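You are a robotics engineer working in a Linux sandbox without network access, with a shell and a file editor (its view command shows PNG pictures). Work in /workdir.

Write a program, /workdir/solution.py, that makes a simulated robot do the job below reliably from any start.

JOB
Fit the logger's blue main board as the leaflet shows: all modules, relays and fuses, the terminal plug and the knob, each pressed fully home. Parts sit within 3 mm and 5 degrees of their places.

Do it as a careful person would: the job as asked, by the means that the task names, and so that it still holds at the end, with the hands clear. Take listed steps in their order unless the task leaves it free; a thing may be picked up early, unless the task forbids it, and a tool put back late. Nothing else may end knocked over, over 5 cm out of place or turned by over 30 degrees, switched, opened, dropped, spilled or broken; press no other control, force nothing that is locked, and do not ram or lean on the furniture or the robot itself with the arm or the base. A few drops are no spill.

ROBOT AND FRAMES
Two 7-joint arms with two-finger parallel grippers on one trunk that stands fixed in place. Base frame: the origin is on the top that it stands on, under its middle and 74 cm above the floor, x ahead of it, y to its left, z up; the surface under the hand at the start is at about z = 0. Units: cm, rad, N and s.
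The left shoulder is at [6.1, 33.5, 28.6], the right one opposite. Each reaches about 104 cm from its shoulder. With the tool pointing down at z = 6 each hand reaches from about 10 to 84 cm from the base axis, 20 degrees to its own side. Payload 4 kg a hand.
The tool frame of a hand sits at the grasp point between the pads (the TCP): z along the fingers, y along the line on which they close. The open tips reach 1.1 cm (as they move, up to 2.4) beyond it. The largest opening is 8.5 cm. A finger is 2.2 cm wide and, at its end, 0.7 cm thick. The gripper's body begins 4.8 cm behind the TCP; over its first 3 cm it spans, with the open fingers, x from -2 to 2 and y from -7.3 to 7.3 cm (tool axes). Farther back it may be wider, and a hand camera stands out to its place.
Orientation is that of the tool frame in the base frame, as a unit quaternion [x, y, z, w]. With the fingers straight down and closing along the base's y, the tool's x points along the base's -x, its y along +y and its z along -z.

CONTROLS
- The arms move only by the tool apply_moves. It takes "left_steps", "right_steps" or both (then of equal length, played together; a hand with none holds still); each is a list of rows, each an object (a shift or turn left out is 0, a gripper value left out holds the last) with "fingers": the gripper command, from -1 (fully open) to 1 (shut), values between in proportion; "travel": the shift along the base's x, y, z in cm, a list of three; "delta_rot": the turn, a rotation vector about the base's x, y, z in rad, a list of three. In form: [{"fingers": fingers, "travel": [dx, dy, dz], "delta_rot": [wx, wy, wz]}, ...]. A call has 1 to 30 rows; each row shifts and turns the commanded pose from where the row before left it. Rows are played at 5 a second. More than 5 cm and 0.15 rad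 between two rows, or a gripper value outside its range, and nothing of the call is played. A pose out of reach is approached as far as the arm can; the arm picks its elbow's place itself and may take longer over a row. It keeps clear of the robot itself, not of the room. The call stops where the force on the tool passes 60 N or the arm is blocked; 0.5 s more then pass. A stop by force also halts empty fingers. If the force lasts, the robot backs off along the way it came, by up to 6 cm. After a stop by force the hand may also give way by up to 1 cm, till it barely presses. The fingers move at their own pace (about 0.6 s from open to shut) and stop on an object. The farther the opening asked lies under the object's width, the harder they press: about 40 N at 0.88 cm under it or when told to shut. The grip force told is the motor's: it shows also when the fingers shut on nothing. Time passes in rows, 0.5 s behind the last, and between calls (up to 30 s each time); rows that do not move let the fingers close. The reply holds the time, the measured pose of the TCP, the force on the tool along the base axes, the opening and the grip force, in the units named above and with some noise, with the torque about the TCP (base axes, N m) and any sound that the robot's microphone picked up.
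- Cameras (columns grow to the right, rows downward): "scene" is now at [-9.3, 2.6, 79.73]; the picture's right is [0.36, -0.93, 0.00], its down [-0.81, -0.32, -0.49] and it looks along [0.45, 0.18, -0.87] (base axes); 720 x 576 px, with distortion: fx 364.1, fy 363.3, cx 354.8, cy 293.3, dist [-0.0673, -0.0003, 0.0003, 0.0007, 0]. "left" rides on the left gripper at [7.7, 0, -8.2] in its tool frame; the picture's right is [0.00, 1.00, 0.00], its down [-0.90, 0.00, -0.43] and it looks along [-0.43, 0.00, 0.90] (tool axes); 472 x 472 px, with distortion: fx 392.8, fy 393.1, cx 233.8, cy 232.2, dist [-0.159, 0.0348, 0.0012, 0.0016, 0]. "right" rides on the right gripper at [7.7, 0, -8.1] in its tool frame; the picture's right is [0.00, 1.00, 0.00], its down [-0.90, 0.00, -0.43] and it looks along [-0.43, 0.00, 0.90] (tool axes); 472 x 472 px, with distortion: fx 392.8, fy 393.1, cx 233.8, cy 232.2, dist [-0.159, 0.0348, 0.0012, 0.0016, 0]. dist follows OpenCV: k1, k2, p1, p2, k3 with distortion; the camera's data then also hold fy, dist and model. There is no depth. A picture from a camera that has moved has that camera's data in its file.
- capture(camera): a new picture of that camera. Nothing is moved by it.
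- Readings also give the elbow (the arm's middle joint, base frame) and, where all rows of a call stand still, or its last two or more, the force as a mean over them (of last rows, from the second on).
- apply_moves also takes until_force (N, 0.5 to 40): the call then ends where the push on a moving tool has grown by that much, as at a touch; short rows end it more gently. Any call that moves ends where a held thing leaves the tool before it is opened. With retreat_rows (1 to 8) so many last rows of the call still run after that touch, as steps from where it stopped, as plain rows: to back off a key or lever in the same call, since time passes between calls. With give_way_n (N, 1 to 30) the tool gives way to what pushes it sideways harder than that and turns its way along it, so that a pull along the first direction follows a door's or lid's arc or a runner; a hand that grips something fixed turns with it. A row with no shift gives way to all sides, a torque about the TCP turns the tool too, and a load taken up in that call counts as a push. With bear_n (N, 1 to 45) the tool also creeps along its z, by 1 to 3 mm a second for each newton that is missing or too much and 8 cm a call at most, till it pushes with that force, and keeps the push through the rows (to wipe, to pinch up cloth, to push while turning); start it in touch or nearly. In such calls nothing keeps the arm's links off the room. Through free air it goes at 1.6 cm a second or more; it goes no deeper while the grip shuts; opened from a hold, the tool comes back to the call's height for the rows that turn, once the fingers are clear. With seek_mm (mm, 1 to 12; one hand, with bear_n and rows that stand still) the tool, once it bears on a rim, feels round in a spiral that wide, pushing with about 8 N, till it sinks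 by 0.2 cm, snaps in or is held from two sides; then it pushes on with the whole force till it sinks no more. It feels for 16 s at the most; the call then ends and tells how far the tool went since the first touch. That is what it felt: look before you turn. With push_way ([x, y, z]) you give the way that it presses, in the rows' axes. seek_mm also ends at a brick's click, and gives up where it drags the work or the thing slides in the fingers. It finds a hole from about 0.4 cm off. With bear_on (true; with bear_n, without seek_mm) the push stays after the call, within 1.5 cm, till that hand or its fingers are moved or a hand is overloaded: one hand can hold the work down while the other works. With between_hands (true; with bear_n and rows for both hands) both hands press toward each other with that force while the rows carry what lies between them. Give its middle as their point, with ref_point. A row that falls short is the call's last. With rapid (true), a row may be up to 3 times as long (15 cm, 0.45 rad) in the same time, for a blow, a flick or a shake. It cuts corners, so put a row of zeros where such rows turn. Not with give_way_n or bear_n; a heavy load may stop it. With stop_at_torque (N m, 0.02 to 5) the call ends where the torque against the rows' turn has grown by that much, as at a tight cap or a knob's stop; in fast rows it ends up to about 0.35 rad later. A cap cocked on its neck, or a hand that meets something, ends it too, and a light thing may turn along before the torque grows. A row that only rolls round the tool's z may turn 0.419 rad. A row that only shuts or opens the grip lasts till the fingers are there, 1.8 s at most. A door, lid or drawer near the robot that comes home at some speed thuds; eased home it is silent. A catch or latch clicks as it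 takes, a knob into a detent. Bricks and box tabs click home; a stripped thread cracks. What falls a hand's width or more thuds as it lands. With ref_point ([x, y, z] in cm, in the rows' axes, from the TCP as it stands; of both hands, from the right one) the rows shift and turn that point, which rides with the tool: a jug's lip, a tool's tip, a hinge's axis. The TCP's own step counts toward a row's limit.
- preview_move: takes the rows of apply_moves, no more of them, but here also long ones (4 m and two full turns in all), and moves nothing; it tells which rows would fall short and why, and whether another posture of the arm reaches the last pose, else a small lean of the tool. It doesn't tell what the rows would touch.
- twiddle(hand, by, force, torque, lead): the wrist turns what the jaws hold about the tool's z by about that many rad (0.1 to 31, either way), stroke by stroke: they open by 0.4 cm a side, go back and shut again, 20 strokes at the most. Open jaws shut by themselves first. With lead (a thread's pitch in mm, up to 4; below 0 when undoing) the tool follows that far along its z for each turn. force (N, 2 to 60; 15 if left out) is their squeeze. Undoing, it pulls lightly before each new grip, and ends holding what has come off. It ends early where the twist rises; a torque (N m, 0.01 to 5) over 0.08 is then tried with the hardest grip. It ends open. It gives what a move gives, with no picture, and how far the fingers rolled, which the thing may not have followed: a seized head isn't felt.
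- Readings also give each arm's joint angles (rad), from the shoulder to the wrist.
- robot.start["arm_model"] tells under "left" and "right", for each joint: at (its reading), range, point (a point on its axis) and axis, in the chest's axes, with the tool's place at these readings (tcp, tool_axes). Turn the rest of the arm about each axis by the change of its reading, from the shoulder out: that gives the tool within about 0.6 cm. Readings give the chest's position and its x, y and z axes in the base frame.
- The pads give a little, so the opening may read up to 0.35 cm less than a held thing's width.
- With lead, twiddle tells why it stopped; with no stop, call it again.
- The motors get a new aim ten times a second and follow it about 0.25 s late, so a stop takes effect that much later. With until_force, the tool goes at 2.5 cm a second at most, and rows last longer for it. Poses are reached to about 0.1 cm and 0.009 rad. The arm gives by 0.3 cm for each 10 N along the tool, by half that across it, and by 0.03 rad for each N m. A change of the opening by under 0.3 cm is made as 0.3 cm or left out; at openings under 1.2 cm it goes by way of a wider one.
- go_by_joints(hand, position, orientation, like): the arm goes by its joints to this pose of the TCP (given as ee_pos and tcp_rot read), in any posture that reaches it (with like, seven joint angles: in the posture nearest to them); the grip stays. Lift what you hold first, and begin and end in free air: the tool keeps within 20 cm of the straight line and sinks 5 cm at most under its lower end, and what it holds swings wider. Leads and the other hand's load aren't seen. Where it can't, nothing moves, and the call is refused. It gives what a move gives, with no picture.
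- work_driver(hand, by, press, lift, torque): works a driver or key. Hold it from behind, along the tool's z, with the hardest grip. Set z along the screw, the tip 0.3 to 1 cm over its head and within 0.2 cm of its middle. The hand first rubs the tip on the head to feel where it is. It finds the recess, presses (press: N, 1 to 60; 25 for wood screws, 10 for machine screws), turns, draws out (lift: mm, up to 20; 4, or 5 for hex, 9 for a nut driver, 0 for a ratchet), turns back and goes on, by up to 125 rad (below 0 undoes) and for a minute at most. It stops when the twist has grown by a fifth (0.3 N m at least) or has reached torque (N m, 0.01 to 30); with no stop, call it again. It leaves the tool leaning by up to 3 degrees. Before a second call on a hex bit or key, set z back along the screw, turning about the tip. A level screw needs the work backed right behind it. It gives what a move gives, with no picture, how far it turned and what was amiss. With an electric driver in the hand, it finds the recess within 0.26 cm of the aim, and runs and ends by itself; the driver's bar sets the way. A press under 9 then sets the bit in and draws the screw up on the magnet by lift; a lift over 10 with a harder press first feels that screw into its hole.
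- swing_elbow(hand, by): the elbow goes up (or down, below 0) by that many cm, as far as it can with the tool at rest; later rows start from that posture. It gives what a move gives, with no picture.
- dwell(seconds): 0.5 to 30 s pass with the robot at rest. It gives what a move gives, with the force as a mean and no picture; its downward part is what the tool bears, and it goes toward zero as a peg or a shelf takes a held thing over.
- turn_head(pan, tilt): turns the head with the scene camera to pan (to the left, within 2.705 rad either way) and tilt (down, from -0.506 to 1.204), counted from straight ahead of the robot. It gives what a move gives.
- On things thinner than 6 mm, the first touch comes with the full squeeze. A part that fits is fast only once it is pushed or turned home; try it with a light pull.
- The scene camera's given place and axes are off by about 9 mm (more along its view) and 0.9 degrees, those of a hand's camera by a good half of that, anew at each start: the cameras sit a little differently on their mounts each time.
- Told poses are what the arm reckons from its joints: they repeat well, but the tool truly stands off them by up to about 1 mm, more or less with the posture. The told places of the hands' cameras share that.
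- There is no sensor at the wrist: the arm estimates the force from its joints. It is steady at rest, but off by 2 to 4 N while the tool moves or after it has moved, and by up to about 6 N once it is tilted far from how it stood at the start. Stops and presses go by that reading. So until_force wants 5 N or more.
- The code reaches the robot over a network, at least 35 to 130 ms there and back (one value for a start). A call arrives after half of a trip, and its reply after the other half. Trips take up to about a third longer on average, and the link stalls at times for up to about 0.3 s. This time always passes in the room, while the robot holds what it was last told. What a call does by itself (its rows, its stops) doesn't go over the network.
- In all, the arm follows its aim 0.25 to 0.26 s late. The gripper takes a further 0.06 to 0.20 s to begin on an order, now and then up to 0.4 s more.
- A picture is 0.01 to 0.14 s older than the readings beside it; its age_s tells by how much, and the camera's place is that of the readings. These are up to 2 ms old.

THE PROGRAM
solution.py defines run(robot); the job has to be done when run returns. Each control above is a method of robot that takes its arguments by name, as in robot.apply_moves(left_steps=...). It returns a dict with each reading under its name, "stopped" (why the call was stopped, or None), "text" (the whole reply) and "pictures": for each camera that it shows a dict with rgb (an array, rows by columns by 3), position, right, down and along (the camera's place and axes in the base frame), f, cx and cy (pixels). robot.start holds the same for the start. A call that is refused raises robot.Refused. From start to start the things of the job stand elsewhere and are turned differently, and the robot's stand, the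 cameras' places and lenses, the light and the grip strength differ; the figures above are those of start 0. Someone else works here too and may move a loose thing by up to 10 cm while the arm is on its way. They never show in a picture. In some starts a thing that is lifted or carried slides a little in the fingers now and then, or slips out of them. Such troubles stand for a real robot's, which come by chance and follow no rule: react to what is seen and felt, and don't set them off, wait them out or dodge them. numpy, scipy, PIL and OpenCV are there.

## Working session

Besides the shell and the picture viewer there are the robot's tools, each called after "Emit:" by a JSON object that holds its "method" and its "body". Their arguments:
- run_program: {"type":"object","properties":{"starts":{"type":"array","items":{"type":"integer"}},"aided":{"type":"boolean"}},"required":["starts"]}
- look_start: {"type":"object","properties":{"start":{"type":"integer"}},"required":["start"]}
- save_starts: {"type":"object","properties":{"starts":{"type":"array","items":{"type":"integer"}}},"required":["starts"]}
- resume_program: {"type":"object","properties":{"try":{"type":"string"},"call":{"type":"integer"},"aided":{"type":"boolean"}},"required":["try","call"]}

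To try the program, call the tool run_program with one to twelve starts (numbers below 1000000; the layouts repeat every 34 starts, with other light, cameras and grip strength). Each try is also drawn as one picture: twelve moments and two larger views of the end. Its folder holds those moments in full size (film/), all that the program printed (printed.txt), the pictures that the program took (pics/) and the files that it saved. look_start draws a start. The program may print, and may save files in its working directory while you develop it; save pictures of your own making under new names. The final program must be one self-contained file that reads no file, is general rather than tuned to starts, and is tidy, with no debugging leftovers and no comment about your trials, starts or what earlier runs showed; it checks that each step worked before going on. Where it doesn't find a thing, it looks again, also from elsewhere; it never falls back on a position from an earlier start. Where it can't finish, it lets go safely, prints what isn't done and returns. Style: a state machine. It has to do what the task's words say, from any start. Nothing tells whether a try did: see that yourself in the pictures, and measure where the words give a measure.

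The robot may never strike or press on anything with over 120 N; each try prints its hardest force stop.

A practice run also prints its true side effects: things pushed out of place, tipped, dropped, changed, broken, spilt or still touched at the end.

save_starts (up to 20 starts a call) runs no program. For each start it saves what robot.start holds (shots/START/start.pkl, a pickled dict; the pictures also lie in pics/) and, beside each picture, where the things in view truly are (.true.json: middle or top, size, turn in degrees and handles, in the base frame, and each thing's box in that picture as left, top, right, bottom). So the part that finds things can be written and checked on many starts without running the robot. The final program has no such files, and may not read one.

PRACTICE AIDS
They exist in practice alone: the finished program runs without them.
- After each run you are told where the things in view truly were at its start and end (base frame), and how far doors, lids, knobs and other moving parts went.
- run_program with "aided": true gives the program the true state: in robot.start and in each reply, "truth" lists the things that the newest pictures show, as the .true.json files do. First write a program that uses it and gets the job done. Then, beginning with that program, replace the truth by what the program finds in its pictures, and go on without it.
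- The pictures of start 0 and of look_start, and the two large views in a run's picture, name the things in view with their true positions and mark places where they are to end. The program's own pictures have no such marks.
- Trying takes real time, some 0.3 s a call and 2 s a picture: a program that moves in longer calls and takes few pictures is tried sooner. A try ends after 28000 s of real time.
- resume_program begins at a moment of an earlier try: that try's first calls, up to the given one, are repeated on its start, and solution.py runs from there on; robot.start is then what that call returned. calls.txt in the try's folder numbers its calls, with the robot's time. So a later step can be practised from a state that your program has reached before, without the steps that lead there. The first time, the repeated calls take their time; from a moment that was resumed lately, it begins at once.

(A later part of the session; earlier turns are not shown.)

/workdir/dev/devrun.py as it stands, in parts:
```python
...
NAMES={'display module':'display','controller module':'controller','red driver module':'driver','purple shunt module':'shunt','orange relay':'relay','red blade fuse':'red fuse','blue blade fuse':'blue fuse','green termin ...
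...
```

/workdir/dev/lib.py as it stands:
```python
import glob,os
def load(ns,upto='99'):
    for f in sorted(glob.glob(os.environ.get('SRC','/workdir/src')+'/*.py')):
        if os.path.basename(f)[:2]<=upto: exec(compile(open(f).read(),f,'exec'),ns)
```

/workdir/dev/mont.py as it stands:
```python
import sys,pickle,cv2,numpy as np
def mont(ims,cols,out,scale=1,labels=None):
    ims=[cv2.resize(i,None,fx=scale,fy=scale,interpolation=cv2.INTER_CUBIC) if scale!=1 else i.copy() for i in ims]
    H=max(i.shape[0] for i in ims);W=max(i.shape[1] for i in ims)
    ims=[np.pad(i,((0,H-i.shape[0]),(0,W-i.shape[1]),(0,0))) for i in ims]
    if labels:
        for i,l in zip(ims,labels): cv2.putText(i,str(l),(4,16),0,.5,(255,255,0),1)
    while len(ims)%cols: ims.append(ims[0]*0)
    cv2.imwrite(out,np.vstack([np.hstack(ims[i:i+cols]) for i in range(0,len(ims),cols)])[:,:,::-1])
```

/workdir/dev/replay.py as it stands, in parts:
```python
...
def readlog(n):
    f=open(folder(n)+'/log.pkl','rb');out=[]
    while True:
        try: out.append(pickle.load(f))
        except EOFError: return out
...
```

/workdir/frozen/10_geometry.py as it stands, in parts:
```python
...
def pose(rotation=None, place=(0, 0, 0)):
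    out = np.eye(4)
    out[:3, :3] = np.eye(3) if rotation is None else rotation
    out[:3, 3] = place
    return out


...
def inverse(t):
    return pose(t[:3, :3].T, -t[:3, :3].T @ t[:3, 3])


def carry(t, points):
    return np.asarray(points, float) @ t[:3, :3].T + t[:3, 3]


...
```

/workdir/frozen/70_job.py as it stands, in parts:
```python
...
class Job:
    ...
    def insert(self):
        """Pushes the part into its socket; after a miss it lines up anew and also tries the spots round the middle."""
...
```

```bash
cd /workdir; cat src/40_arm.py | head -130; cat dev/replay.py dev/mk_heldset.py dev/check.py; cat /tmp/a.py
```

```text
# ---------------------------------------------------------------------------- arms and routes

FULL_OPENING = 8.5
JOINT_MARGIN = 0.07
SWIVELS = np.linspace(-1.38, 1.38, 13)
RANDOM = np.random.default_rng(0)


def tip_reach(width):
    """How far the finger tips stand beyond the TCP at this opening."""
    return np.sqrt(5.715 ** 2 - (width / 2 - 0.6) ** 2) - 3.3


def finger_boxes(width, widest=None):
    """Pads and their backs in the tool frame; with widest, all that they sweep up to that opening."""
    inner, outer = width / 2, (widest or width) / 2
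    tip, root = tip_reach(width), tip_reach(2 * outer) - 3.75
    return Boxes.of([(-x, x, side * (inner + y0), side * (outer + y1), root, tip - short)
                     for x, y0, y1, short in ((1.1, 0, 0.65, 0), (0.75, 0.65, 1.25, 0.65))
                     for side in (-1, 1)])


def body_boxes(width):
    """The rest of the gripper with its cameras, in the tool frame."""
    half, root = width / 2, tip_reach(width) - 3.75
    knuckle = 6.2 + 0.17 * width
    return Boxes.of([(-1.45, 1.45, side * (half - 0.1), side * (half + 1.6), -5.0, root) for side in (-1, 1)]
                    + [(-1.4, 1.4, -half - 3.4, half + 3.4, -5.0, root - 0.6),
                       (-2.0, 2.0, -knuckle, knuckle, -9.6, -4.8),
                       (-3.8, 3.8, -3.8, 3.8, -17.0, -9.8),
                       (-5.7, -3.0, -1.6, 1.6, -12.2, -8.1),
                       (5.6, 10.0, -1.6, 1.6, -12.0, -8.0),
                       (3.0, 7.6, -4.7, 4.7, -17.2, -13.6)])


def hand_boxes(width, margin, finger_margin=None, widest=None):
    fingers = finger_boxes(width, widest).grown(margin if finger_margin is None else finger_margin)
    return Boxes.join([fingers, body_boxes(widest or width).grown(margin)])


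def ball_chain(a, b, radius, count):
    return [(*(np.add(a, np.subtract(b, a) * k)), radius) for k in np.linspace(0, 1, count)]


MAST = Boxes.join([drum("black", 0, 0, 10.2, 0, 4.2)[1],
                   Boxes.of([(-3.5, 3.5, -3.5, 3.5, 0, 9), (-11.4, 8.4, -2.9, 2.9, 7.6, 10.9)]),
                   Boxes.of([(-2.1, 2.1, -2.1, 2.1, z, z + 11) for z in range(0, 66, 11)])
                   .moved(pose(turn(EY * -0.253), (0, 0, 10)))])
HEAD = (-14, 0, 80, 9.0)

# Balls that cover an arm: (joint, next joint, share of the way between them, radius).
LIMBS = np.array([(1, 3, 0.0, 6.2)] + [(1, 3, k, 5.2) for k in np.linspace(0.14, 0.86, 6)]
                 + [(3, 5, 0.0, 6.4)] + [(3, 5, k, 4.6) for k in np.linspace(0.17, 0.83, 5)]
                 + [(5, 7, 0.0, 5.2), (5, 7, 0.16, 4.8), (5, 7, 0.3, 4.2), (5, 7, 0.42, 4.0)])
UPPER_ARM, WRIST = slice(0, 5), slice(12, None)


class Chain:
    """Kinematics of one arm; all methods work on many postures at once."""

    def __init__(self, model, chest):
        points = np.vstack([model["point"], model["tcp"]]) + chest
        axes, tool = np.array(model["axis"]), np.array(model["tool_axes"]).T
        for i, angle in enumerate(model["at"]):
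            back = turn(-unit(axes[i]) * angle)
            points[i + 1:] = (points[i + 1:] - points[i]) @ back.T + points[i]
            axes[i + 1:], tool = axes[i + 1:] @ back.T, back @ tool
        self.points, self.axes, self.tool = points, np.round(axes), np.round(tool)
        self.low, self.high = np.array(model["range"]).T
        self.shoulder = np.r_[points[0, :2], points[1, 2]]
        self.upper, self.fore, self.hand = np.diff(points[[1, 3, 5, 7], 2])
        self.column = np.array(ball_chain(self.shoulder * (1, 1, 0), self.shoulder - 7 * EZ, 4.9, 8))

    def forward(self, q):
        """Joint places (the last is the TCP), joint axes and tool poses."""
        q = np.atleast_2d(q)
        rotation = np.tile(np.eye(3), (len(q), 1, 1))
        places, axes = np.empty((len(q), 8, 3)), np.empty((len(q), 7, 3))
        places[:, 0] = self.points[0]
        for i, axis in enumerate(self.axes):
            k, angle = np.cross(np.eye(3), axis), q[:, i, None, None]
            axes[:, i] = rotation @ axis
            rotation = rotation @ (np.eye(3) + np.sin(angle) * k + (1 - np.cos(angle)) * (k @ k))
            places[:, i + 1] = places[:, i] + rotation @ (self.points[i + 1] - self.points[i])
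        tools = np.tile(np.eye(4), (len(q), 1, 1))
        tools[:, :3, :3], tools[:, :3, 3] = rotation @ self.tool, places[:, 7]
        return places, axes, tools

    def tool_pose(self, q):
        return self.forward(q)[2][0]

    def balls(self, places):
        a, b = places[:, LIMBS[:, 0].astype(int)], places[:, LIMBS[:, 1].astype(int)]
        return a + (b - a) * LIMBS[:, 2:3]

    def elbow_lift(self, places):
        """How far the elbow stands above the line from shoulder to wrist."""
        line, upper = unit(places[:, 5] - self.shoulder), places[:, 3] - self.shoulder
        return upper[:, 2] - (upper * line).sum(1) * line[:, 2]

    def slack(self, q):
        return np.minimum(q - self.low, self.high - q).min(-1) - JOINT_MARGIN

    def refine(self, q, target, rounds=3):
        """Moves postures onto tool poses by the least change; tells which of them arrive."""
        q = np.array(q, float, ndmin=2)
        for left in range(rounds, -1, -1):
            places, axes, tools = self.forward(q)
            swing = turn_vector(target[..., :3, :3] @ tools[:, :3, :3].transpose(0, 2, 1))
            error = np.hstack([target[..., :3, 3] - places[:, 7], 30 * swing])
            if left:
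                rows = np.concatenate([np.cross(axes, places[:, 7:] - places[:, :7]), 30 * axes], 2)
                square = rows.transpose(0, 2, 1) @ rows + np.eye(6)
                q += (rows @ np.linalg.solve(square, error[:, :, None]))[:, :, 0]
        return q, (np.linalg.norm(error, axis=1) < 0.1) & (self.slack(q) > 0)

    def postures(self, target):
        """Postures that put the tool at a pose, over elbow swivels and both kinds of shoulder and wrist."""
        wrist = target[:3, 3] - target[:3, 2] * self.hand - self.shoulder
        span = np.linalg.norm(wrist)
        bend = np.arccos(np.clip((span ** 2 - self.upper ** 2 - self.fore ** 2)
                                 / (2 * self.upper * self.fore), -1, 1))
        if not 0.25 < bend < self.high[3] - JOINT_MARGIN:
            return np.empty((0, 7))
        line = wrist / span
        along = (self.upper ** 2 - self.fore ** 2 + span ** 2) / (2 * span)
        up = unit(EZ - line * line[2])
        circle = np.outer(np.cos(SWIVELS), up) + np.outer(np.sin(SWIVELS), np.cross(line, up))
        elbow = line * along + np.sqrt(self.upper ** 2 - along ** 2) * circle
        upper, fore = unit(elbow), unit(wrist - elbow)
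"""replay.py RUN CALL [STATE]: runs the Job from a checkpoint on the recorded replies"""
import sys,glob;sys.path.insert(0,'/workdir/dev')
from devrun import *
import devrun
from mont import mont
def folder(n): return glob.glob('/workdir/runs/%03d_*'%int(n) if '_' not in str(n) else '/workdir/runs/%03d_start%s'%(int(n.split('_')[0]),n.split('_')[1]))[0]
def readlog(n):
    f=open(folder(n)+'/log.pkl','rb');out=[]
    while True:
        try: out.append(pickle.load(f))
        except EOFError: return out
class Diverged(BaseException): pass
class Fake:
    class Refused(Exception): pass
    def __init__(s,log,n,stop=1e9): s.log=log;s.n=n;s.start=log[0][2];s.stop=stop
    def __getattr__(s,name):
        def f(**kw):
            s.n+=1
            if s.n>=len(s.log) or s.n>s.stop or s.log[s.n][0]!=name: raise Diverged(s.n,name)
            if isinstance(s.log[s.n][2],str): raise s.Refused(s.log[s.n][2])
            return s.log[s.n][2]
        return f
def job_at(run,call,state=None,stop=1e9,log=None):
    cks=checkpoints(folder(run));n,name,pics,b=[c for c in cks if c[0]<=call and state in(None,c[1])][-1]
    r=Rec(Fake(log or readlog(run),n-cks[0][0],stop-cks[0][0]),False);r.n=n;r.pics=pics;job=loadck(b,r);J[0]=job
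    return job,name
PICS=[]
after(Rig,'picture',lambda r,*a:PICS.append(r))
def play(run,call,stop=1e9,state=None,log=None):
    job,name=job_at(run,call,state,stop,log)
    if name!='survey': job.survey=getattr(job,name)
    try: job.run()
    except Diverged as e: print('diverged',e)
    return job
def draw(pic,items=(),S=1,crop=None):
    im=cv2.resize(np.clip(pic.rgb,0,255).astype(np.uint8),None,fx=S,fy=S,interpolation=cv2.INTER_CUBIC)
    for m,P,col in items:
        pts=carry(P,m.points);v=(m.boxes.moved(P).grown(-.003).entry(pic.eye,pts-pic.eye).min(1)>1)&pic.shows(pts)
        for p in pic.project(pts[v]): cv2.circle(im,tuple(np.round(((p+.5)*S-.5)*8).astype(int)),4,col,-1,8,3)
    if crop is not None:
        c=(pic.project(np.asarray(crop[0],float))*S).astype(int);h=int(crop[1]*pic.scale(crop[0])*S);im=np.pad(im,((h,h),(h,h),(0,0)));c=np.clip(c,0,pic.size*S);im=im[c[1]:c[1]+2*h,c[0]:c[0]+2*h]
    return im
if __name__=='__main__': play(sys.argv[1],int(sys.argv[2]),int(sys.argv[3]) if len(sys.argv)>3 else 1e9)
"""collects the in-hand pictures of runs: /tmp/held_RUN.pkl = list of holds, each a list of records"""
import sys;sys.path.insert(0,'/workdir/dev')
from replay import *
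import contextlib
old=Job.measure_hold
def mh(j,p):
    h=j.mover.hold;tool=j.rig.tool(h.hand);q=copy.copy(p);q.smooth=q.smooth.astype(np.float16);q.rgb=None
    if ST=='pick': out.append([])
    T=[t for t in rec().truth if NAMES.get(t['name'])==nm(j.kind)]
    c=carry(tool@h.anchor,j.kind.model.middle)
    out[-1].append(dict(n=rec().pics,state=ST,kind=nm(j.kind),pic=dict(q.__dict__,blind=q.blind.__dict__),tool=tool,anchor=h.anchor,width=j.rig.width(h.hand),grip=j.move.grip,
        around=Boxes.join(t.solid for t in j.world.things()).__dict__,truth=min(T,key=lambda t:np.linalg.norm(t['centre']-c)) if T else None))
    try: return old(j,p)
    finally: out[-1][-1]['offset']=h.offset
Job.measure_hold=mh
for RUN in sys.argv[1:]:
    out=[];log=readlog(RUN);cks=checkpoints(folder(RUN))
    for i,c in enumerate(cks):
        if c[1] in('line_up','pick','set_down','insert'):
            ST=c[1]
            with contextlib.redirect_stdout(io.StringIO()):
                job,name=job_at(RUN,c[0],c[1],log=log)
                try: getattr(job,name)()
                except (Diverged,Setback): pass
    print(RUN,len(out));pickle.dump(out,open('/tmp/held_%s.pkl'%RUN,'wb'))
"""check.py RUN: setbacks and the last lines of each start of a run"""
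import sys,glob,re
for d in sorted(glob.glob('/workdir/runs/%03d_*'%int(sys.argv[1]))):
    L=open(d+'/printed.txt').read().split('\n');print(d)
    for l in L:
        if 'SETBACK' in l or 'Error' in l or 'fitted' in l[:12] or l.startswith('All') or 'could not' in l: print('  ',l.strip()[:150])
    print('   rims',sum('rim'==l.strip() for l in L),'presses',sum(l.startswith('[press') for l in L),'set_downs',sum(l.startswith('[set_down') for l in L),[l[:70] for l in L if l.startswith('SUMM')])
import sys;sys.path.insert(0,'/workdir/dev')
from replay import *
for R in ('17_0','17_1','17_2'):
  for H in pickle.load(open('/tmp/held_%s.pkl'%R,'rb')):
    k=KINDS[H[0]['kind']];a0=carry(H[0]['anchor'],k.model.middle);print(R,H[0]['kind'],end=': ')
    for r in H[:4]:
        if r['truth']:
            print(r['n'],'T',np.round(carry(inverse(r['tool']),r['truth']['centre'])-a0,2)[[0,2]],'F',np.round(carry(r['offset'],k.model.middle)-a0,2)[[0,2]],end=' | ')
    print()
```

```bash
cd /workdir; cat dev/devrun.py dev/hooks.py dev/pics.py; ls runs; ls dev
```

```text
"""dev wrapper: logs states, records replies (log.pkl), checkpoints; replay offline with dev/replay.py"""
import sys,os,pickle,time,io,traceback,re,json
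sys.path.insert(0,'/workdir/dev')
import lib;lib.load(globals())
np.set_printoptions(precision=2,suppress=True,linewidth=220)
NAMES={'display module':'display','controller module':'controller','red driver module':'driver','purple shunt module':'shunt','orange relay':'relay','red blade fuse':'red fuse','blue blade fuse':'blue fuse','green terminal plug':'plug','silver knob':'knob','fuse stand':'stand','blue main board':'board','logger leaflet':'leaflet'}
KN={id(v):k for k,v in KINDS.items()};KN[id(BOARD_KIND)]='board'
def nm(k): return KN[id(k)]
def pp(P): return '(%.2f %.2f %.2f y%.1f t%.1f)'%(*P[:3,3],np.degrees(heading(P[:3,0])),np.degrees(np.arccos(np.clip(P[2,2],-1,1))))
class Rec:
    """wraps the robot"""
    def __init__(s,r,keep=True):
        s.r=r;s.start=r.start;s.Refused=r.Refused;s.n=0;s.pics=0;s.t=r.start.get('time',0);s.truth={};s.f=open('log.pkl','wb') if keep else None;s.put(('start',{},r.start));s.real=0
    def put(s,x):
        if s.f: pickle.dump(x,s.f);s.f.flush()
    def __getattr__(s,name):
        def f(**kw):
            s.n+=1;t0=time.time()
            try: o=getattr(s.r,name)(**kw)
            except s.Refused as e: s.put((name,kw,str(e)));raise
            finally: s.real+=time.time()-t0
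            o=dict(o);s.put((name,kw,o));s.t=o.get('time',s.t);s.pics=s.n if name=='capture' else s.pics
            if o.get('stopped'): print('     #%d %s STOP %s'%(s.n,name,o['stopped'].replace('the force on the tool changed by as much as was asked','FORCE').replace("; the commanded pose now lies on the row's line, as far along as the tool got",'')[:200]))
            if o.get('heard'): print('     #%d heard %s'%(s.n,o['heard']))
            if name=='capture' and o.get('truth'): s.truth=o['truth']
            return o
        return f
class P(pickle.Pickler):
    def persistent_id(s,o):
        if isinstance(o,Kind): return nm(o)
        if isinstance(o,Rec): return 'robot'
def loadck(b,robot):
    class U(pickle.Unpickler):
        def persistent_load(s,k): return robot if k=='robot' else BOARD_KIND if k=='board' else KINDS[k]
    return U(io.BytesIO(b)).load()
def after(cls,name,fn):
    old=getattr(cls,name) if cls else globals()[name]
    def new(*a,**k):
        r=old(*a,**k);fn(r,*a,**k);return r
    if cls: setattr(cls,name,new)
    else: globals()[name]=new
J=[None]
def rec(): return J[0].rig.robot
def tru(kind,place):
    c=carry(place,kind.model.middle);T=[t for t in rec().truth if NAMES.get(t['name'])==nm(kind)]
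    if not T: return ''
    t=min(T,key=lambda t:np.linalg.norm(t['centre']-c));return ' TRUE d%s y%.0f t%.0f'%(c-t['centre'],t['yaw'],t['tilt'])
exec(open('/workdir/dev/hooks.py').read())
STATES=['survey','calibrate','take_stock','next_step','find','inspect','plan','pick','carry','set_down','insert','press','verify','recover','final_check','finish']
STATES+=[n for n in EXTRA_STATES if hasattr(Job,n)]
CK=[]
def wrap(name):
    old=getattr(Job,name)
    def new(s):
        r=s.rig.robot;J[0]=s
        print('[%s] step %s #%d pic %d t %.0f real %.0f (robot %.0f)'%(name,s.step,r.n,r.pics,r.t,time.time()-T0,r.real),flush=True)
        if r.f:
            tb=s.world.table
            if tb is not None: pics=tb.__dict__.pop('pictures',None)
            b=io.BytesIO();P(b).dump(s)
            if tb is not None and pics: tb.pictures=pics
            pickle.dump((r.n,name,r.pics,b.getvalue()),open('ck.pkl','ab'))
        try: return old(s)
        except Setback as e: print('  !! SETBACK in %s step %s #%d: %s'%(name,s.step,r.n,str(e)[:200]));SB.append((s.step,name,str(e)[:50]));raise
    new.__name__=name;setattr(Job,name,new)
SB=[]
for n in STATES: wrap(n)
T0=time.time()
job_run=run
def summary(r):
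    print('SUMMARY calls %d pics %d t %.0f real %.0f (robot %.0f) fitted %d setbacks %s'%(r.n,r.pics,r.t,time.time()-T0,r.real,len(J[0].world.fitted),' '.join('%s:%s:%s;'%(a,b,c[-22:]) for a,b,c in SB[:14])))
def run(robot):
    global T0;T0=time.time();SB.clear()
    r=Rec(robot)
    try: job_run(r)
    except Exception: traceback.print_exc(file=sys.stdout)
    summary(r)
def checkpoints(folder):
    f=open(folder+'/ck.pkl','rb');out=[]
    while True:
        try: out.append(pickle.load(f))
        except EOFError: return out
def resume(robot,folder,call,state=None,edit=None):
    n,name,pics,b=[c for c in checkpoints(folder) if c[0]==call and state in(None,c[1])][0]
    r=Rec(robot);r.n=n;r.pics=pics;job=loadck(b,r);J[0]=job
    if edit: edit(job)
    job.survey=getattr(job,name) if name!='survey' else job.survey
    try: job.run()
    except Exception: traceback.print_exc(file=sys.stdout)
    summary(r)
def attach(robot,folder,call,state=None):
    n,name,pics,b=[c for c in checkpoints('/workdir/runs/'+folder) if c[0]==call and state in(None,c[1])][0]
    r=Rec(robot);r.n=n;r.pics=pics;job=loadck(b,r);J[0]=job
    return job,name
def true_of(name,near=None):
    T=[t for t in rec().truth if NAMES.get(t['name'])==name]
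    return None if not T else T[0] if near is None else min(T,key=lambda t:np.linalg.norm(t['centre']-near))
EXTRA_STATES=['line_up']
def sg(s): return 'g%.1f q%.2f s%.2f n%d sc%.2f'%(s.gain,s.quality,s.fit.support,s.fit.count,s.score)
after(World,'place_board',lambda r,w,p:print('   board',r and (pp(r.place),sg(r),tru(BOARD_KIND,r.place))))
after(World,'place_leaflet',lambda r,w,p,b=None:print('   leaflet',w.leaflet is not None and pp(w.leaflet)) if w.leaflet is not b else None)
after(None,'calibrate',lambda r,p,f,b,pr:print('   calib sup %.2f'%f[-1].support,difference(r[0],np.eye(4))*(1,1,1,57,57,57),pp(r[1])))
_obs=World.observe
def observe(w,p,busy=None):
    old=list(w.loose);t=time.time();_obs(w,p,busy)
    for x in w.loose:
        if x not in old: print('   + %s %s%s pic %d'%(nm(x.kind),pp(x.place),tru(x.kind,x.place),rec().pics))
    for x in old:
        if x not in w.loose: print('   - %s %s%s pic %d'%(nm(x.kind),pp(x.place),tru(x.kind,x.place),rec().pics))
World.observe=observe
after(World,'measure',lambda r,w,part,p:print('   measure %s %s %s lead %.2f%s pic %d'%(nm(part.kind),pp(r[0].place),sg(r[0]),r[1],tru(part.kind,r[0].place),rec().pics)))
after(World,'settle',lambda r,w,part,*a:print('   settle',part.where,pp(part.place),tru(part.kind,part.place)))
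after(World,'confirm',lambda r,w,part,p:print('   confirm',r,pp(part.place),tru(part.kind,part.place),'pic',rec().pics))
after(World,'sight_board',lambda r,w,p:print('   sight_board',None if r is None else difference(inverse(w.board)@r,np.eye(4))*(1,1,1,57,57,57),'sup %.2f n %d'%(LAST[0].support,LAST[0].count)))
after(World,'sight_stand',lambda r,w,p:print('   sight_stand',r is not None,pp(LAST[0].place),'sup %.2f'%LAST[0].support))
after(World,'height_over_seat',lambda r,w,step,p,*a:print('   height',step,r if r is None else '%.2f'%r,' | '.join('%.2f '%(x.place-w.seat(step))[2,3]+sg(x) for x in EXM[-3:]),'pic',rec().pics))
EXM=[]
after(None,'examine',lambda r,*a,**k:EXM.__setitem__(slice(None),EXM[-2:]+[r]))
after(Job,'touch_rim',lambda r,j:print('   rim'))
LAST=[None]
after(None,'fit_pose',lambda r,*a,**k:LAST.__setitem__(0,r))
after(None,'fit_held',lambda r,p,kind,tool,place,*a:print('   held',difference(inverse(tool)@r.place,inverse(tool)@place,carry(inverse(tool)@place,kind.model.middle))*(1,1,1,57,57,57),'sup %.2f n %d pic %d'%(r.support,r.count,rec().pics)))
def tl(T): return '%d%s'%(np.degrees(np.arccos(np.clip(-T[2,2],-1,1)))+.5,'' if abs(T[2,0])<.05 else 'h' if T[2,0]>0 else 'l')
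after(Planner,'plan',lambda m,pl,st,*a:print('   plan',m and '%s w%.2f %s>%s %s %s cost %.1f'%(m.hand,m.width,tl(st.place@m.grip),tl(m.end.place@m.grip),m.end.where,pp(m.end.place),m.cost)))
def rows_log(r,rig,hand,rows,**k):
    j=J[0];s=''
    if j.mover.hold and j.move and j.mover.held_place()[2,3]-j.move.end.place[2,3]<2.2 and np.linalg.norm((j.mover.held_place()-j.move.end.place)[:2,3])<1:
        e=j.move.end.place;print('     #%d rel'%rec().n,difference(inverse(e)@j.mover.held_place(),np.eye(4))*(1,1,1,57,57,57),'F',rig.reply[hand+'_contact_force'],'w',rig.width(hand),'%.0fN'%k['until_force'] if k else '')
    elif len(rows)==1 and rows[0].get('fingers')==1: print('     #%d shut w %.2f F %s'%(rec().n,rig.width(hand),rig.reply[hand+'_contact_force']))
after(Rig,'rows',rows_log)
"""pics.py RUN "range(a,b)" [scale cols]: montage of the pictures of these call numbers"""
import sys,glob,cv2,pickle,os;sys.path.insert(0,'/workdir/dev')
from mont import mont
import numpy as np
n=sys.argv[1];d=glob.glob('/workdir/runs/%03d_*'%int(n) if '_' not in str(n) else '/workdir/runs/%03d_start%s'%(int(n.split('_')[0]),n.split('_')[1]))[0];sel=eval(sys.argv[2]);f=open(d+'/log.pkl','rb');n=pickle.load(open(d+'/ck.pkl','rb'))[0];ims=[];lab=[]
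while n<=max(sel):
    try: name,kw,o=pickle.load(f)
    except EOFError: break
    if name=='capture' and n in sel: ims.append(np.clip(o['pictures'][kw['camera']]['rgb']*1.15,0,255).astype(np.uint8));lab.append('%d %s'%(n,kw['camera']))
    n+=1
mont(ims,min(len(ims),int(sys.argv[4]) if len(sys.argv)>4 else 4),'/workdir/viz/a.png',float(sys.argv[3]) if len(sys.argv)>3 else .7,lab)
002_start1
004_start1
005_start1
006_start1
007_start7
008_start7
009_start4
010_start4
011_start4
012_start4
013_start4
014_start4
015_start0
015_start1
016_start0
017_start0
017_start1
017_start2
__pycache__
allt.pkl
ba.pkl
ba.py
base.py
board.pkl
board2.pkl
build.py
check.py
colours.py
devrun.py
dims.py
exp1.py
fitboard.py
fitparts.py
gather.py
hooks.py
kin0.py
lib.py
map.py
meas.py
mk_boardset.py
mk_heldset.py
mont.py
ov.py
ov.txt
parts.pkl
pics.py
replay.py
shapes.py
showlog.py
sub.py
t_a.py
t_board.py
t_cal.py
t_grid.py
t_held.py
t_home.py
t_plan.py
t_q.py
t_room.py
t_search.py
t_sides.py
t_track.py
tables.pkl
use_dev.sh
zero.py
```

```bash
cd /workdir; export OMP_NUM_THREADS=1 OPENBLAS_NUM_THREADS=1; grep -v '^   [+-] ' runs/017_start1/printed.txt | awk '/\[next_step\]/{c++} c>=1' | cut -c1-170 | head -210
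```

```text
[next_step] step None #85 pic 85 t 206 real 134 (robot 73)
[find] step 0 #85 pic 85 t 206 real 134 (robot 73)
[inspect] step 0 #85 pic 85 t 206 real 134 (robot 73)
   measure display (23.21 33.94 -0.11 y8.1 t0.2) g109.9 q0.74 s0.80 n908 sc0.77 lead 7.68 TRUE d[ 0.11  0.04 -0.07] y8 t0 pic 91
   settle table (23.21 33.93 -0.08 y8.0 t0.0)  TRUE d[ 0.11  0.03 -0.05] y8 t0
[plan] step 0 #91 pic 91 t 217 real 140 (robot 77)
   plan right w2.36 0>0 board (22.42 -3.03 2.00 y93.1 t0.0) cost 2.9
[pick] step 0 #92 pic 92 t 217 real 143 (robot 78)
   confirm True (23.19 33.90 -0.15 y8.0 t0.0)  TRUE d[ 0.09  0.   -0.12] y8 t0 pic 98
     #102 shut w 2.41 F [0.3, 0.8, 1.6]
   held [-0.04  0.04  0.02 -0.08  0.14  0.28] sup 0.69 n 200 pic 104
[carry] step 0 #104 pic 104 t 241 real 152 (robot 86)
[line_up] step 0 #106 pic 104 t 248 real 155 (robot 89)
   held [-0.13  0.05  0.03  0.07  0.59  0.18] sup 0.81 n 228 pic 107
   sight_board [-0.06 -0.    0.03 -0.15 -0.02 -0.  ] sup 0.70 n 502
     #108 rel [ 0.   -0.02  1.48  0.15  0.1  -0.23] F [1.1, 0.3, 1.7] w 2.41 10N
   held [-0.11  0.06  0.03 -0.03  0.85  0.28] sup 0.80 n 227 pic 109
   sight_board [-0.06  0.01  0.05 -0.17  0.01  0.01] sup 0.67 n 318
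     #110 rel [ 0.04 -0.03  0.98  0.09 -0.2   0.15] F [0.4, -0.2, 1.3] w 2.41 7N
[insert] step 0 #110 pic 109 t 252 real 158 (robot 92)
     #111 apply_moves STOP stopped in row 20 (right hand): FORCE
     #111 heard snap
     #111 rel [ 0.02  0.02 -0.22  0.16 -0.44  0.07] F [-0.2, 1.5, 4.5] w 2.41 20N
[verify] step 0 #113 pic 109 t 259 real 161 (robot 95)
   sight_board [-0.08  0.02  0.05 -0.23 -0.09  0.02] sup 0.73 n 462
   height 0 -0.09 -0.09 g44.2 q0.60 s0.92 n523 sc0.76 | 0.02 g39.3 q0.54 s0.73 n418 sc0.64 | 0.02 g38.2 q0.53 s0.73 n415 sc0.63 pic 116
[next_step] step 0 #116 pic 116 t 263 real 163 (robot 97)
[find] step 1 #116 pic 116 t 263 real 163 (robot 97)
[inspect] step 1 #147 pic 147 t 320 real 194 (robot 116)
   measure controller (11.87 20.04 -0.09 y-168.6 t0.1) g41.2 q0.37 s0.75 n616 sc0.56 lead 15.29 TRUE d[ 0.07  0.04 -0.12] y-168 t0 pic 154
   settle table (11.87 20.03 -0.04 y-168.6 t0.0)  TRUE d[ 0.07  0.03 -0.07] y-168 t0
[plan] step 1 #154 pic 154 t 338 real 204 (robot 122)
   board None
   plan right w1.70 0>0 board (27.63 -3.15 2.00 y93.1 t0.0) cost 2.1
[pick] step 1 #155 pic 155 t 338 real 207 (robot 123)
   confirm False (11.87 20.03 -0.04 y-168.6 t0.0)  TRUE d[ 0.07  0.03 -0.07] y-168 t0 pic 160
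[inspect] step 1 #160 pic 160 t 350 real 211 (robot 127)
   measure controller (11.88 20.03 -0.09 y-168.5 t0.1) g46.0 q0.45 s0.61 n576 sc0.53 lead 15.06 TRUE d[ 0.08  0.03 -0.11] y-168 t0 pic 167
   settle table (11.88 19.99 -0.03 y-168.1 t0.0)  TRUE d[ 0.08 -0.01 -0.05] y-168 t0
[plan] step 1 #167 pic 167 t 363 real 220 (robot 131)
   board None
   plan right w1.70 0>0 board (27.63 -3.15 2.00 y93.1 t0.0) cost 2.0
[pick] step 1 #168 pic 168 t 363 real 221 (robot 132)
   confirm False (11.88 19.99 -0.03 y-168.1 t0.0)  TRUE d[ 0.08 -0.01 -0.05] y-168 t0 pic 172
[inspect] step 1 #172 pic 172 t 371 real 224 (robot 134)
   measure controller (11.88 20.01 -0.10 y-168.5 t0.1) g46.0 q0.44 s0.61 n575 sc0.53 lead 14.68 TRUE d[ 0.08  0.01 -0.13] y-168 t0 pic 179
   settle table (11.88 19.96 -0.03 y-168.0 t0.0)  TRUE d[ 0.08 -0.04 -0.05] y-168 t0
[plan] step 1 #179 pic 179 t 384 real 233 (robot 138)
   board None
   plan right w1.70 0>0 board (27.63 -3.15 2.00 y93.1 t0.0) cost 2.0
[pick] step 1 #180 pic 180 t 384 real 234 (robot 139)
   confirm True (11.88 19.90 -0.08 y-167.3 t0.0)  TRUE d[ 0.08 -0.1  -0.1 ] y-168 t0 pic 184
     #188 shut w 1.70 F [0.6, -0.4, 4.2]
   held [ 0.02  0.09  0.13 -0.21  0.25  0.65] sup 0.74 n 164 pic 190
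[carry] step 1 #190 pic 190 t 402 real 243 (robot 145)
[line_up] step 1 #192 pic 190 t 407 real 246 (robot 148)
   held [-0.02 -0.12  0.1  -0.14 -0.57  0.5 ] sup 0.73 n 157 pic 193
   sight_board [-0.02 -0.05  0.   -0.04 -0.03 -0.03] sup 0.79 n 366
     #194 rel [ 0.06  0.03  1.49  0.2  -0.24 -0.19] F [1.1, 1.8, 2.6] w 1.7 10N
   held [ 0.02 -0.08  0.08 -0.01 -0.42  0.36] sup 0.74 n 163 pic 195
   sight_board [-0.01 -0.02  0.01 -0.11  0.04 -0.02] sup 0.68 n 260
     #196 rel [-0.01  0.04  1.04  0.13 -0.16 -0.06] F [0.8, 1.5, 2.5] w 1.7 7N
[insert] step 1 #196 pic 195 t 411 real 249 (robot 151)
     #197 apply_moves STOP stopped in row 21 (right hand): FORCE
     #197 heard snap
     #197 rel [ 0.02  0.   -0.17  0.06  0.24 -0.06] F [-0.6, -0.2, 2.9] w 1.66 20N
[verify] step 1 #199 pic 195 t 418 real 252 (robot 154)
   sight_board [ 0.04  0.01 -0.   -0.01 -0.14  0.09] sup 0.75 n 956
   height 1 -0.07 -0.06 g32.8 q0.72 s0.73 n341 sc0.73 | -0.07 g32.9 q0.72 s0.74 n344 sc0.73 | 0.75 g10.3 q0.08 s0.35 n168 sc0.22 pic 203
[next_step] step 1 #203 pic 203 t 424 real 255 (robot 156)
[find] step 2 #203 pic 203 t 424 real 255 (robot 156)
[inspect] step 2 #203 pic 203 t 424 real 255 (robot 156)
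   measure driver (33.21 -30.95 -0.03 y-114.5 t0.5) g51.6 q0.74 s0.73 n816 sc0.73 lead 9.47 TRUE d[ 0.1  -0.05 -0.09] y-114 t0 pic 211
   settle table (33.20 -30.96 -0.02 y-114.5 t0.0)  TRUE d[ 0.1  -0.06 -0.08] y-114 t0
[plan] step 2 #211 pic 211 t 441 real 270 (robot 162)
   plan right w2.00 5h>5h board (22.01 4.56 2.00 y93.1 t0.0) cost 2.4
[pick] step 2 #212 pic 212 t 441 real 273 (robot 164)
   confirm True (33.20 -30.91 -0.07 y-114.4 t0.0)  TRUE d[ 0.1  -0.01 -0.13] y-114 t0 pic 216
     #220 shut w 2.00 F [1.2, 1.5, 1.7]
   held [ 0.01  0.03 -0.02 -0.   -0.24  0.2 ] sup 0.62 n 194 pic 222
[carry] step 2 #222 pic 222 t 461 real 279 (robot 169)
     #224 go_by_joints STOP stopped (right hand): the held thing left the tool; the commanded pose is now the measured one
  !! SETBACK in carry step 2 #224: it has slipped out of the fingers
[recover] step 2 #224 pic 222 t 467 real 281 (robot 172)
[find] step 2 #225 pic 225 t 467 real 282 (robot 172)
[inspect] step 2 #229 pic 229 t 474 real 288 (robot 175)
   measure driver (29.82 -11.39 1.81 y156.7 t99.4) g31.3 q0.62 s0.40 n402 sc0.51 lead 7.50 TRUE d[ 0.13 -0.03 -0.11] y155 t100 pic 236
   settle table (29.77 -11.31 1.93 y154.3 t100.2)  TRUE d[ 0.08  0.06 -0.01] y155 t100
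[plan] step 2 #236 pic 236 t 490 real 300 (robot 180)
   plan left w2.00 5h>5h table (43.32 21.00 1.94 y180.0 t100.2) cost 3.6
[pick] step 2 #237 pic 237 t 490 real 319 (robot 181)
   confirm True (29.84 -11.40 1.82 y154.5 t100.2)  TRUE d[ 0.15 -0.03 -0.11] y155 t100 pic 245
     #247 apply_moves STOP stopped in row 9 (left hand): FORCE
  !! SETBACK in pick step 2 #247: the fingers met something on their way to the part
[recover] step 2 #247 pic 245 t 534 real 333 (robot 191)
[find] step 2 #249 pic 249 t 536 real 334 (robot 192)
[inspect] step 2 #249 pic 249 t 536 real 334 (robot 192)
   measure driver (29.83 -11.40 1.86 y153.5 t100.4) g38.3 q0.64 s0.56 n662 sc0.60 lead 12.83 TRUE d[ 0.14 -0.04 -0.08] y155 t100 pic 256
   settle table (29.84 -11.41 1.93 y154.7 t100.2)  TRUE d[ 0.15 -0.04 -0.  ] y155 t100
[plan] step 2 #256 pic 256 t 549 real 346 (robot 196)
   plan left w2.00 0>0 table (43.32 21.00 1.94 y180.0 t100.2) cost 3.5
[pick] step 2 #257 pic 257 t 549 real 362 (robot 198)
   confirm True (29.80 -11.41 1.82 y154.6 t100.2)  TRUE d[ 0.11 -0.04 -0.11] y155 t100 pic 262
     #266 shut w 2.00 F [-0.5, 0.9, 0.7]
   held [-0.    0.04  0.05  0.21 -0.4  -0.11] sup 0.66 n 209 pic 268
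[carry] step 2 #268 pic 268 t 586 real 375 (robot 207)
[set_down] step 2 #269 pic 268 t 589 real 376 (robot 208)
   held [ 0.01  0.08  0.02  0.2  -0.25 -0.21] sup 0.72 n 230 pic 270
     #271 rel [ 1.68 -0.05 -0.6  -0.01  0.08  0.03] F [-0.2, 1.3, 1.0] w 2.0 8N
     #272 rel [ 0.28 -0.06 -0.01 -0.01  0.08  0.03] F [-1.3, 1.7, 1.9] w 2.0 8N
     #273 apply_moves STOP stopped in row 11 (left hand): FORCE
     #273 rel [-0.14 -0.06  0.04 -0.01  0.08  0.03] F [-1.2, -1.4, 2.7] w 2.0 5N
[inspect] step 2 #275 pic 270 t 598 real 381 (robot 213)
   measure driver (43.29 20.97 1.82 y-179.6 t99.4) g33.7 q0.60 s0.65 n656 sc0.63 lead 12.30 TRUE d[ 0.07 -0.02 -0.1 ] y-180 t100 pic 281
   settle table (43.26 20.97 1.93 y179.5 t100.2)  TRUE d[ 0.04 -0.02 -0.  ] y-180 t100
[plan] step 2 #281 pic 281 t 607 real 390 (robot 216)
   plan right w2.00 55h>45l board (22.01 4.56 2.00 y93.1 t0.0) cost 6.5
[pick] step 2 #282 pic 282 t 607 real 392 (robot 217)
   confirm True (43.42 20.93 1.93 y179.1 t100.2)  TRUE d[ 0.21 -0.05 -0.01] y-180 t100 pic 291
     #295 shut w 2.00 F [1.2, -0.7, 3.3]
   held [ 0.4  -0.03  0.17 -0.02 14.77 -0.52] sup 0.65 n 230 pic 297
[carry] step 2 #297 pic 297 t 639 real 403 (robot 226)
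[line_up] step 2 #301 pic 297 t 651 real 409 (robot 232)
   held [-0.09  0.05  0.01  0.27  0.31  0.01] sup 0.62 n 192 pic 302
   sight_board [-0.1   0.02  0.09 -0.28 -0.13  0.05] sup 0.61 n 571
     #303 rel [ 0.    0.04  1.53 -0.07  0.09  0.14] F [-1.4, 0.2, 1.5] w 2.0 10N
   held [-0.12  0.03 -0.45 -0.53 -9.69  0.22] sup 0.56 n 237 pic 304
   sight_board [-0.16  0.01  0.09 -0.2  -0.05  0.01] sup 0.60 n 423
     #305 rel [-0.06 -0.02  1.03  0.03  0.14 -0.13] F [0.1, 1.4, 1.3] w 2.0 7N
[insert] step 2 #305 pic 304 t 655 real 414 (robot 236)
     #306 apply_moves STOP stopped in row 17 (right hand): FORCE
     #306 rel [-0.01  0.07  0.57  0.04  0.21 -0.31] F [-0.5, 0.4, 2.2] w 2.0 20N
   rim
[line_up] step 2 #306 pic 304 t 659 real 416 (robot 238)
     #307 rel [ 0.23  0.03  1.9   0.03 -0.01 -0.13] F [-0.2, 0.4, -1.0] w 2.0 
   held [-0.14 -0.02  0.19 -0.41  0.07 -0.05] sup 0.58 n 254 pic 308
   sight_board [-0.15  0.03  0.1  -0.27  0.    0.17] sup 0.57 n 449
     #309 rel [-0.04  0.01  1.5  -0.24 -0.22  0.02] F [-0.5, 1.5, 0.9] w 2.0 10N
   held [-0.02 -0.01 -0.02 -0.09 -0.39 -0.03] sup 0.53 n 210 pic 310
   sight_board [-0.14  0.03  0.1  -0.17 -0.02 -0.05] sup 0.55 n 424
     #311 rel [ 0.    0.03  0.99 -0.15 -0.11 -0.02] F [-0.5, 0.5, 1.5] w 2.0 7N
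[insert] step 2 #311 pic 310 t 664 real 422 (robot 242)
     #312 apply_moves STOP stopped in row 15 (right hand): FORCE
     #312 rel [-0.    0.04  0.68 -0.25  0.15 -0.06] F [-1.4, 0.4, 0.5] w 2.0 20N
   rim
     #313 rel [-0.02 -0.04  0.95 -0.25  0.15 -0.06] F [-0.3, 2.1, -0.3] w 2.0 
     #314 rel [ 0.19  0.    0.97 -0.25  0.15 -0.06] F [-0.8, 0.5, 0.1] w 2.0 
     #315 apply_moves STOP stopped in row 14 (right hand): FORCE
     #315 rel [ 0.22  0.08  0.67 -0.   -0.12 -0.09] F [-1.0, 0.0, 1.1] w 2.0 20N
     #316 rel [ 0.28 -0.02  0.98 -0.   -0.12 -0.09] F [0.3, 0.2, -2.0] w 2.0 
     #317 rel [-0.25 -0.03  1.02 -0.08 -0.19 -0.06] F [-0.6, 2.1, 0.1] w 2.0 
     #318 apply_moves STOP stopped in row 13 (right hand): FORCE
     #318 rel [-0.29  0.02  0.71 -0.09  0.5  -0.13] F [-1.6, 0.7, 2.4] w 2.0 20N
     #319 rel [-0.23 -0.01  1.01 -0.   -0.12 -0.09] F [-0.5, 0.4, -0.1] w 2.0 
     #320 rel [ 0.06  0.23  1.01 -0.04 -0.01  0.02] F [1.3, 1.2, -0.1] w 2.0 
     #321 apply_moves STOP stopped in row 13 (right hand): FORCE
     #321 rel [ 0.12  0.15  0.68 -0.08 -0.19 -0.06] F [0.4, 0.4, 2.4] w 2.0 20N
     #322 rel [ 0.15  0.16  1.   -0.08 -0.19 -0.06] F [0.3, -0.1, 0.7] w 2.0 
     #323 rel [-0.13 -0.24  0.93 -0.08 -0.19 -0.06] F [-0.6, 1.5, 0.4] w 2.0 
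     #324 apply_moves STOP stopped in row 13 (right hand): FORCE
     #324 rel [-0.17 -0.2   0.76  0.3   0.31 -0.05] F [-0.8, 1.7, 1.1] w 2.0 20N
     #325 rel [-0.07 -0.23  0.95 -0.16 -0.32 -0.03] F [0.7, 0.7, 0.5] w 2.0 
     #326 rel [-0.11  0.19  0.94 -0.08 -0.19 -0.06] F [0.5, -0.4, 1.2] w 2.0 
     #327 apply_moves STOP stopped in row 14 (right hand): FORCE
     #327 rel [-0.15  0.17  0.67 -0.2   0.4  -0.17] F [-0.3, -0.5, 1.4] w 2.0 20N
     #328 rel [-0.1   0.16  1.02 -0.21  0.25 -0.17] F [-1.1, -0.9, -1.0] w 2.0 
     #329 rel [ 0.13 -0.17  0.98 -0.21  0.25 -0.17] F [-1.0, -1.6, 0.0] w 2.0 
     #330 apply_moves STOP stopped in row 13 (right hand): FORCE
     #330 rel [ 0.1  -0.17  0.75  0.33  0.2  -0.15] F [-0.1, -1.7, 1.7] w 2.0 20N
  !! SETBACK in insert step 2 #330: the part does not go into its socket
[recover] step 2 #330 pic 310 t 696 real 442 (robot 261)
[carry] step 2 #332 pic 332 t 697 real 444 (robot 263)
[set_down] step 2 #334 pic 332 t 702 real 446 (robot 265)
   held [-0.06  0.   -0.06 -0.02 -2.3  -0.14] sup 0.49 n 190 pic 335
     #336 rel [ 0.05 -0.    1.81  0.07 -0.06 -0.08] F [2.1, -0.1, 3.2] w 2.0 8N
     #337 rel [ 0.08  0.03  0.36  0.07 -0.06 -0.08] F [0.5, 0.5, 4.0] w 2.0 8N
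     #338 apply_moves STOP stopped in row 11 (right hand): FORCE
     #338 rel [ 0.05  0.04  0.06  0.01 -0.06  0.07] F [0.9, 0.3, 4.6] w 2.0 5N
[inspect] step 2 #340 pic 335 t 713 real 452 (robot 270)
  !! SETBACK in inspect step 2 #346: it is no longer where it was
[recover] step 2 #346 pic 346 t 721 real 458 (robot 272)
[find] step 2 #347 pic 347 t 721 real 459 (robot 273)
[inspect] step 2 #347 pic 347 t 721 real 459 (robot 273)
   measure driver (42.73 20.99 -0.03 y179.0 t1.7) g49.8 q0.68 s0.69 n734 sc0.69 lead 10.11 TRUE d[ 0.13 -0.05 -0.09] y179 t0 pic 352
   settle table (42.73 20.93 -0.03 y178.6 t0.0)  TRUE d[ 0.13 -0.07 -0.09] y179 t0
[plan] step 2 #352 pic 352 t 731 real 469 (robot 276)
   plan left w2.00 0>0 board (22.01 4.56 2.00 y93.1 t0.0) cost 1.5
[pick] step 2 #353 pic 353 t 731 real 471 (robot 277)
   confirm True (42.74 20.89 -0.06 y178.9 t0.0)  TRUE d[ 0.14 -0.11 -0.12] y179 t0 pic 364
     #368 shut w 2.04 F [-0.7, -0.5, 1.8]
   held [ 0.02  0.1   0.01 -0.17 -0.02  1.02] sup 0.85 n 272 pic 370
[carry] step 2 #370 pic 370 t 768 real 481 (robot 287)
[line_up] step 2 #371 pic 370 t 771 real 483 (robot 289)
   held [-0.03 -0.08  0.4  -0.35 -1.12 -0.15] sup 0.85 n 276 pic 372
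   sight_board [-0.02  0.02  0.04 -0.14 -0.01  0.03] sup 0.77 n 694
     #373 rel [ 0.02  0.03  1.46  0.2  -0.06 -0.17] F [0.2, 0.9, 1.9] w 2.0 10N
   held [ 0.05  0.01 -0.01  0.2   0.18  0.15] sup 0.83 n 271 pic 374
   sight_board [-0.03  0.04  0.05 -0.17 -0.07  0.06] sup 0.73 n 397
     #375 rel [-0.03  0.02  1.09  0.03  0.18  0.14] F [-1.7, 0.0, 2.2] w 2.0 7N
[insert] step 2 #375 pic 374 t 775 real 487 (robot 292)
     #376 apply_moves STOP stopped in row 19 (left hand): FORCE
     #376 heard snap
     #376 rel [-0.08  0.02 -0.    0.11  0.26  0.14] F [-2.4, -1.3, 4.0] w 2.0 20N
[verify] step 2 #378 pic 374 t 783 real 490 (robot 295)
   sight_board [ 0.01  0.03  0.04 -0.18 -0.21  0.09] sup 0.76 n 668
   height 2 -0.05 -0.05 g23.6 q0.68 s0.85 n372 sc0.76 | 0.28 g19.3 q0.41 s0.58 n241 sc0.49 | 0.63 g13.2 q0.09 s0.45 n188 sc0.27 pic 381
[next_step] step 2 #381 pic 381 t 786 real 492 (robot 296)
[find] step 3 #381 pic 381 t 786 real 492 (robot 296)
[inspect] step 3 #381 pic 381 t 786 real 492 (robot 296)
   measure shunt (27.34 -39.27 -0.10 y160.9 t0.2) g38.7 q0.86 s0.79 n341 sc0.83 lead 6.12 TRUE d[ 0.14 -0.07 -0.12] y161 t0 pic 391
```

```bash
cd /workdir; export OMP_NUM_THREADS=1 OPENBLAS_NUM_THREADS=1; cat > /tmp/b.py <<'E'
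import sys;sys.path.insert(0,'/workdir/dev')
from replay import *
log=readlog(sys.argv[1])
print([t for t in log[297][2]['truth'] if 'driver' in t['name']])
# every reply: any thing whose centre is within 4 cm of a tcp with narrow fingers
for n,(name,kw,o) in enumerate(log):
    if name!='capture' or isinstance(o,str): continue
    last=[x[2] for x in log[:n+1] if not isinstance(x[2],str) and 'left_ee_pos' in x[2]][-1]
    for h in HANDS:
        T=pose(Rotation.from_quat(last[h+'_tcp_rot']).as_matrix(),last[h+'_ee_pos'])
        if last[h+'_grip_force']<10: continue
        for t in o.get('truth',[]):
            c=carry(inverse(T),t['centre'])
            if np.linalg.norm(c)<5 and abs(c[1])<1 and t['name'] in NAMES and 'board' not in t['name']:
                print(n,h,NAMES[t['name']],np.round(c,2),'yaw',t['yaw'],'tilt',t['tilt'],'tool lean',tl(T),'w',last[h+'_width'],'gf',last[h+'_grip_force'])
E
python3 /tmp/b.py 17_1
```

```text
[{'name': 'red driver module', 'centre': [41.9, 20.9, 7.2], 'size': [3.6, 3.6, 2.7], 'yaw': 178.0, 'tilt': 100, 'foot_top_z': [5.2, 9.2]}]
104 right display [-0.13  0.04  2.49] yaw 8.0 tilt 0 tool lean 0 w 2.41 gf 27.9
107 right display [-0.09  0.    2.46] yaw 93.0 tilt 1 tool lean 0 w 2.41 gf 27.8
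109 right display [-0.08  0.02  2.5 ] yaw 93.0 tilt 1 tool lean 0 w 2.41 gf 27.8
190 right controller [0.07 0.06 2.56] yaw -168.0 tilt 0 tool lean 0 w 1.7 gf 28.1
193 right controller [0.09 0.03 2.61] yaw 93.0 tilt 0 tool lean 0 w 1.7 gf 27.9
195 right controller [0.08 0.02 2.54] yaw 93.0 tilt 0 tool lean 0 w 1.7 gf 28.1
222 right driver [-0.42 -0.01  2.15] yaw -114.0 tilt 0 tool lean 5h w 2.0 gf 27.6
268 left driver [1.19 0.   2.2 ] yaw 155.0 tilt 100 tool lean 0 w 2.0 gf 27.9
270 left driver [1.21 0.05 2.25] yaw -177.0 tilt 100 tool lean 0 w 2.0 gf 27.6
297 right driver [ 0.63 -0.01  2.34] yaw 178.0 tilt 100 tool lean 55h w 2.0 gf 27.4
302 right driver [ 0.72 -0.01  2.36] yaw 93.0 tilt 0 tool lean 45l w 2.0 gf 27.8
304 right driver [0.69 0.   2.46] yaw 93.0 tilt 15 tool lean 60l w 2.0 gf 27.8
308 right driver [0.68 0.02 2.32] yaw 92.0 tilt 5 tool lean 50l w 2.0 gf 28.0
310 right driver [0.65 0.01 2.38] yaw 92.0 tilt 5 tool lean 50l w 2.0 gf 27.8
332 right driver [0.7  0.01 2.38] yaw 92.0 tilt 5 tool lean 50l w 2.0 gf 27.7
335 right driver [ 0.72 -0.01  2.4 ] yaw 179.0 tilt 5 tool lean 50l w 2.0 gf 27.4
370 left driver [0.29 0.03 2.08] yaw 177.0 tilt 0 tool lean 0 w 2.04 gf 27.8
372 left driver [0.22 0.01 2.5 ] yaw 93.0 tilt 1 tool lean 0 w 2.0 gf 27.9
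374 left driver [ 0.29 -0.03  2.5 ] yaw 93.0 tilt 0 tool lean 1 w 2.0 gf 27.9
402 right shunt [ 0.28 -0.06  2.67] yaw 160.0 tilt 1 tool lean 10l w 1.18 gf 28.0
406 right shunt [0.22 0.06 2.98] yaw 93.0 tilt 1 tool lean 10l w 1.18 gf 27.7
408 right shunt [ 0.27 -0.    2.94] yaw 93.0 tilt 3 tool lean 7l w 1.18 gf 27.9
437 right relay [ 0.16 -0.02  2.87] yaw 56.0 tilt 90 tool lean 55h w 2.81 gf 27.8
442 right relay [-0.28  0.06  3.26] yaw 94.0 tilt 8 tool lean 35l w 2.81 gf 28.0
444 right relay [-0.3   0.03  3.17] yaw 94.0 tilt 3 tool lean 30l w 2.81 gf 28.2
470 right relay [-0.38 -0.04  2.57] yaw 67.0 tilt 90 tool lean 45l w 2.81 gf 27.7
475 right relay [-0.38 -0.08  2.47] yaw 93.0 tilt 0 tool lean 45h w 2.81 gf 27.7
477 right relay [-0.35 -0.03  2.5 ] yaw 93.0 tilt 1 tool lean 45h w 2.81 gf 28.3
477 right relay [-4.58  0.02  0.34] yaw 94.0 tilt 2 tool lean 45h w 2.81 gf 28.3
508 left red fuse [-0.18  0.08  2.71] yaw 110.0 tilt 88 tool lean 23l w 1.92 gf 28.0
513 left red fuse [-0.1   0.1   2.65] yaw -87.0 tilt 5 tool lean 65h w 1.92 gf 27.5
515 left red fuse [-0.15  0.08  2.66] yaw -87.0 tilt 5 tool lean 65h w 1.92 gf 27.5
516 left red fuse [-0.15  0.08  2.66] yaw -87.0 tilt 5 tool lean 65h w 1.92 gf 27.5
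517 left red fuse [-0.15  0.08  2.66] yaw -87.0 tilt 5 tool lean 65h w 1.92 gf 27.5
518 left red fuse [-0.15  0.08  2.66] yaw -87.0 tilt 5 tool lean 65h w 1.92 gf 27.5
519 left red fuse [-0.15  0.08  2.66] yaw -87.0 tilt 5 tool lean 65h w 1.92 gf 27.5
520 left red fuse [-0.15  0.08  2.66] yaw -87.0 tilt 5 tool lean 65h w 1.92 gf 27.5
521 left red fuse [-0.15  0.08  2.66] yaw -87.0 tilt 5 tool lean 65h w 1.92 gf 27.5
522 left red fuse [-0.15  0.08  2.66] yaw -87.0 tilt 5 tool lean 65h w 1.92 gf 27.5
523 left red fuse [-0.15  0.08  2.66] yaw -87.0 tilt 5 tool lean 65h w 1.92 gf 27.5
524 left red fuse [-0.15  0.08  2.66] yaw -87.0 tilt 5 tool lean 65h w 1.92 gf 27.5
525 left red fuse [-0.15  0.08  2.66] yaw -87.0 tilt 5 tool lean 65h w 1.92 gf 27.5
526 left red fuse [-0.15  0.08  2.66] yaw -87.0 tilt 5 tool lean 65h w 1.92 gf 27.5
527 left red fuse [-0.15  0.08  2.66] yaw -87.0 tilt 5 tool lean 65h w 1.92 gf 27.5
528 left red fuse [-0.15  0.08  2.66] yaw -87.0 tilt 5 tool lean 65h w 1.92 gf 27.5
```

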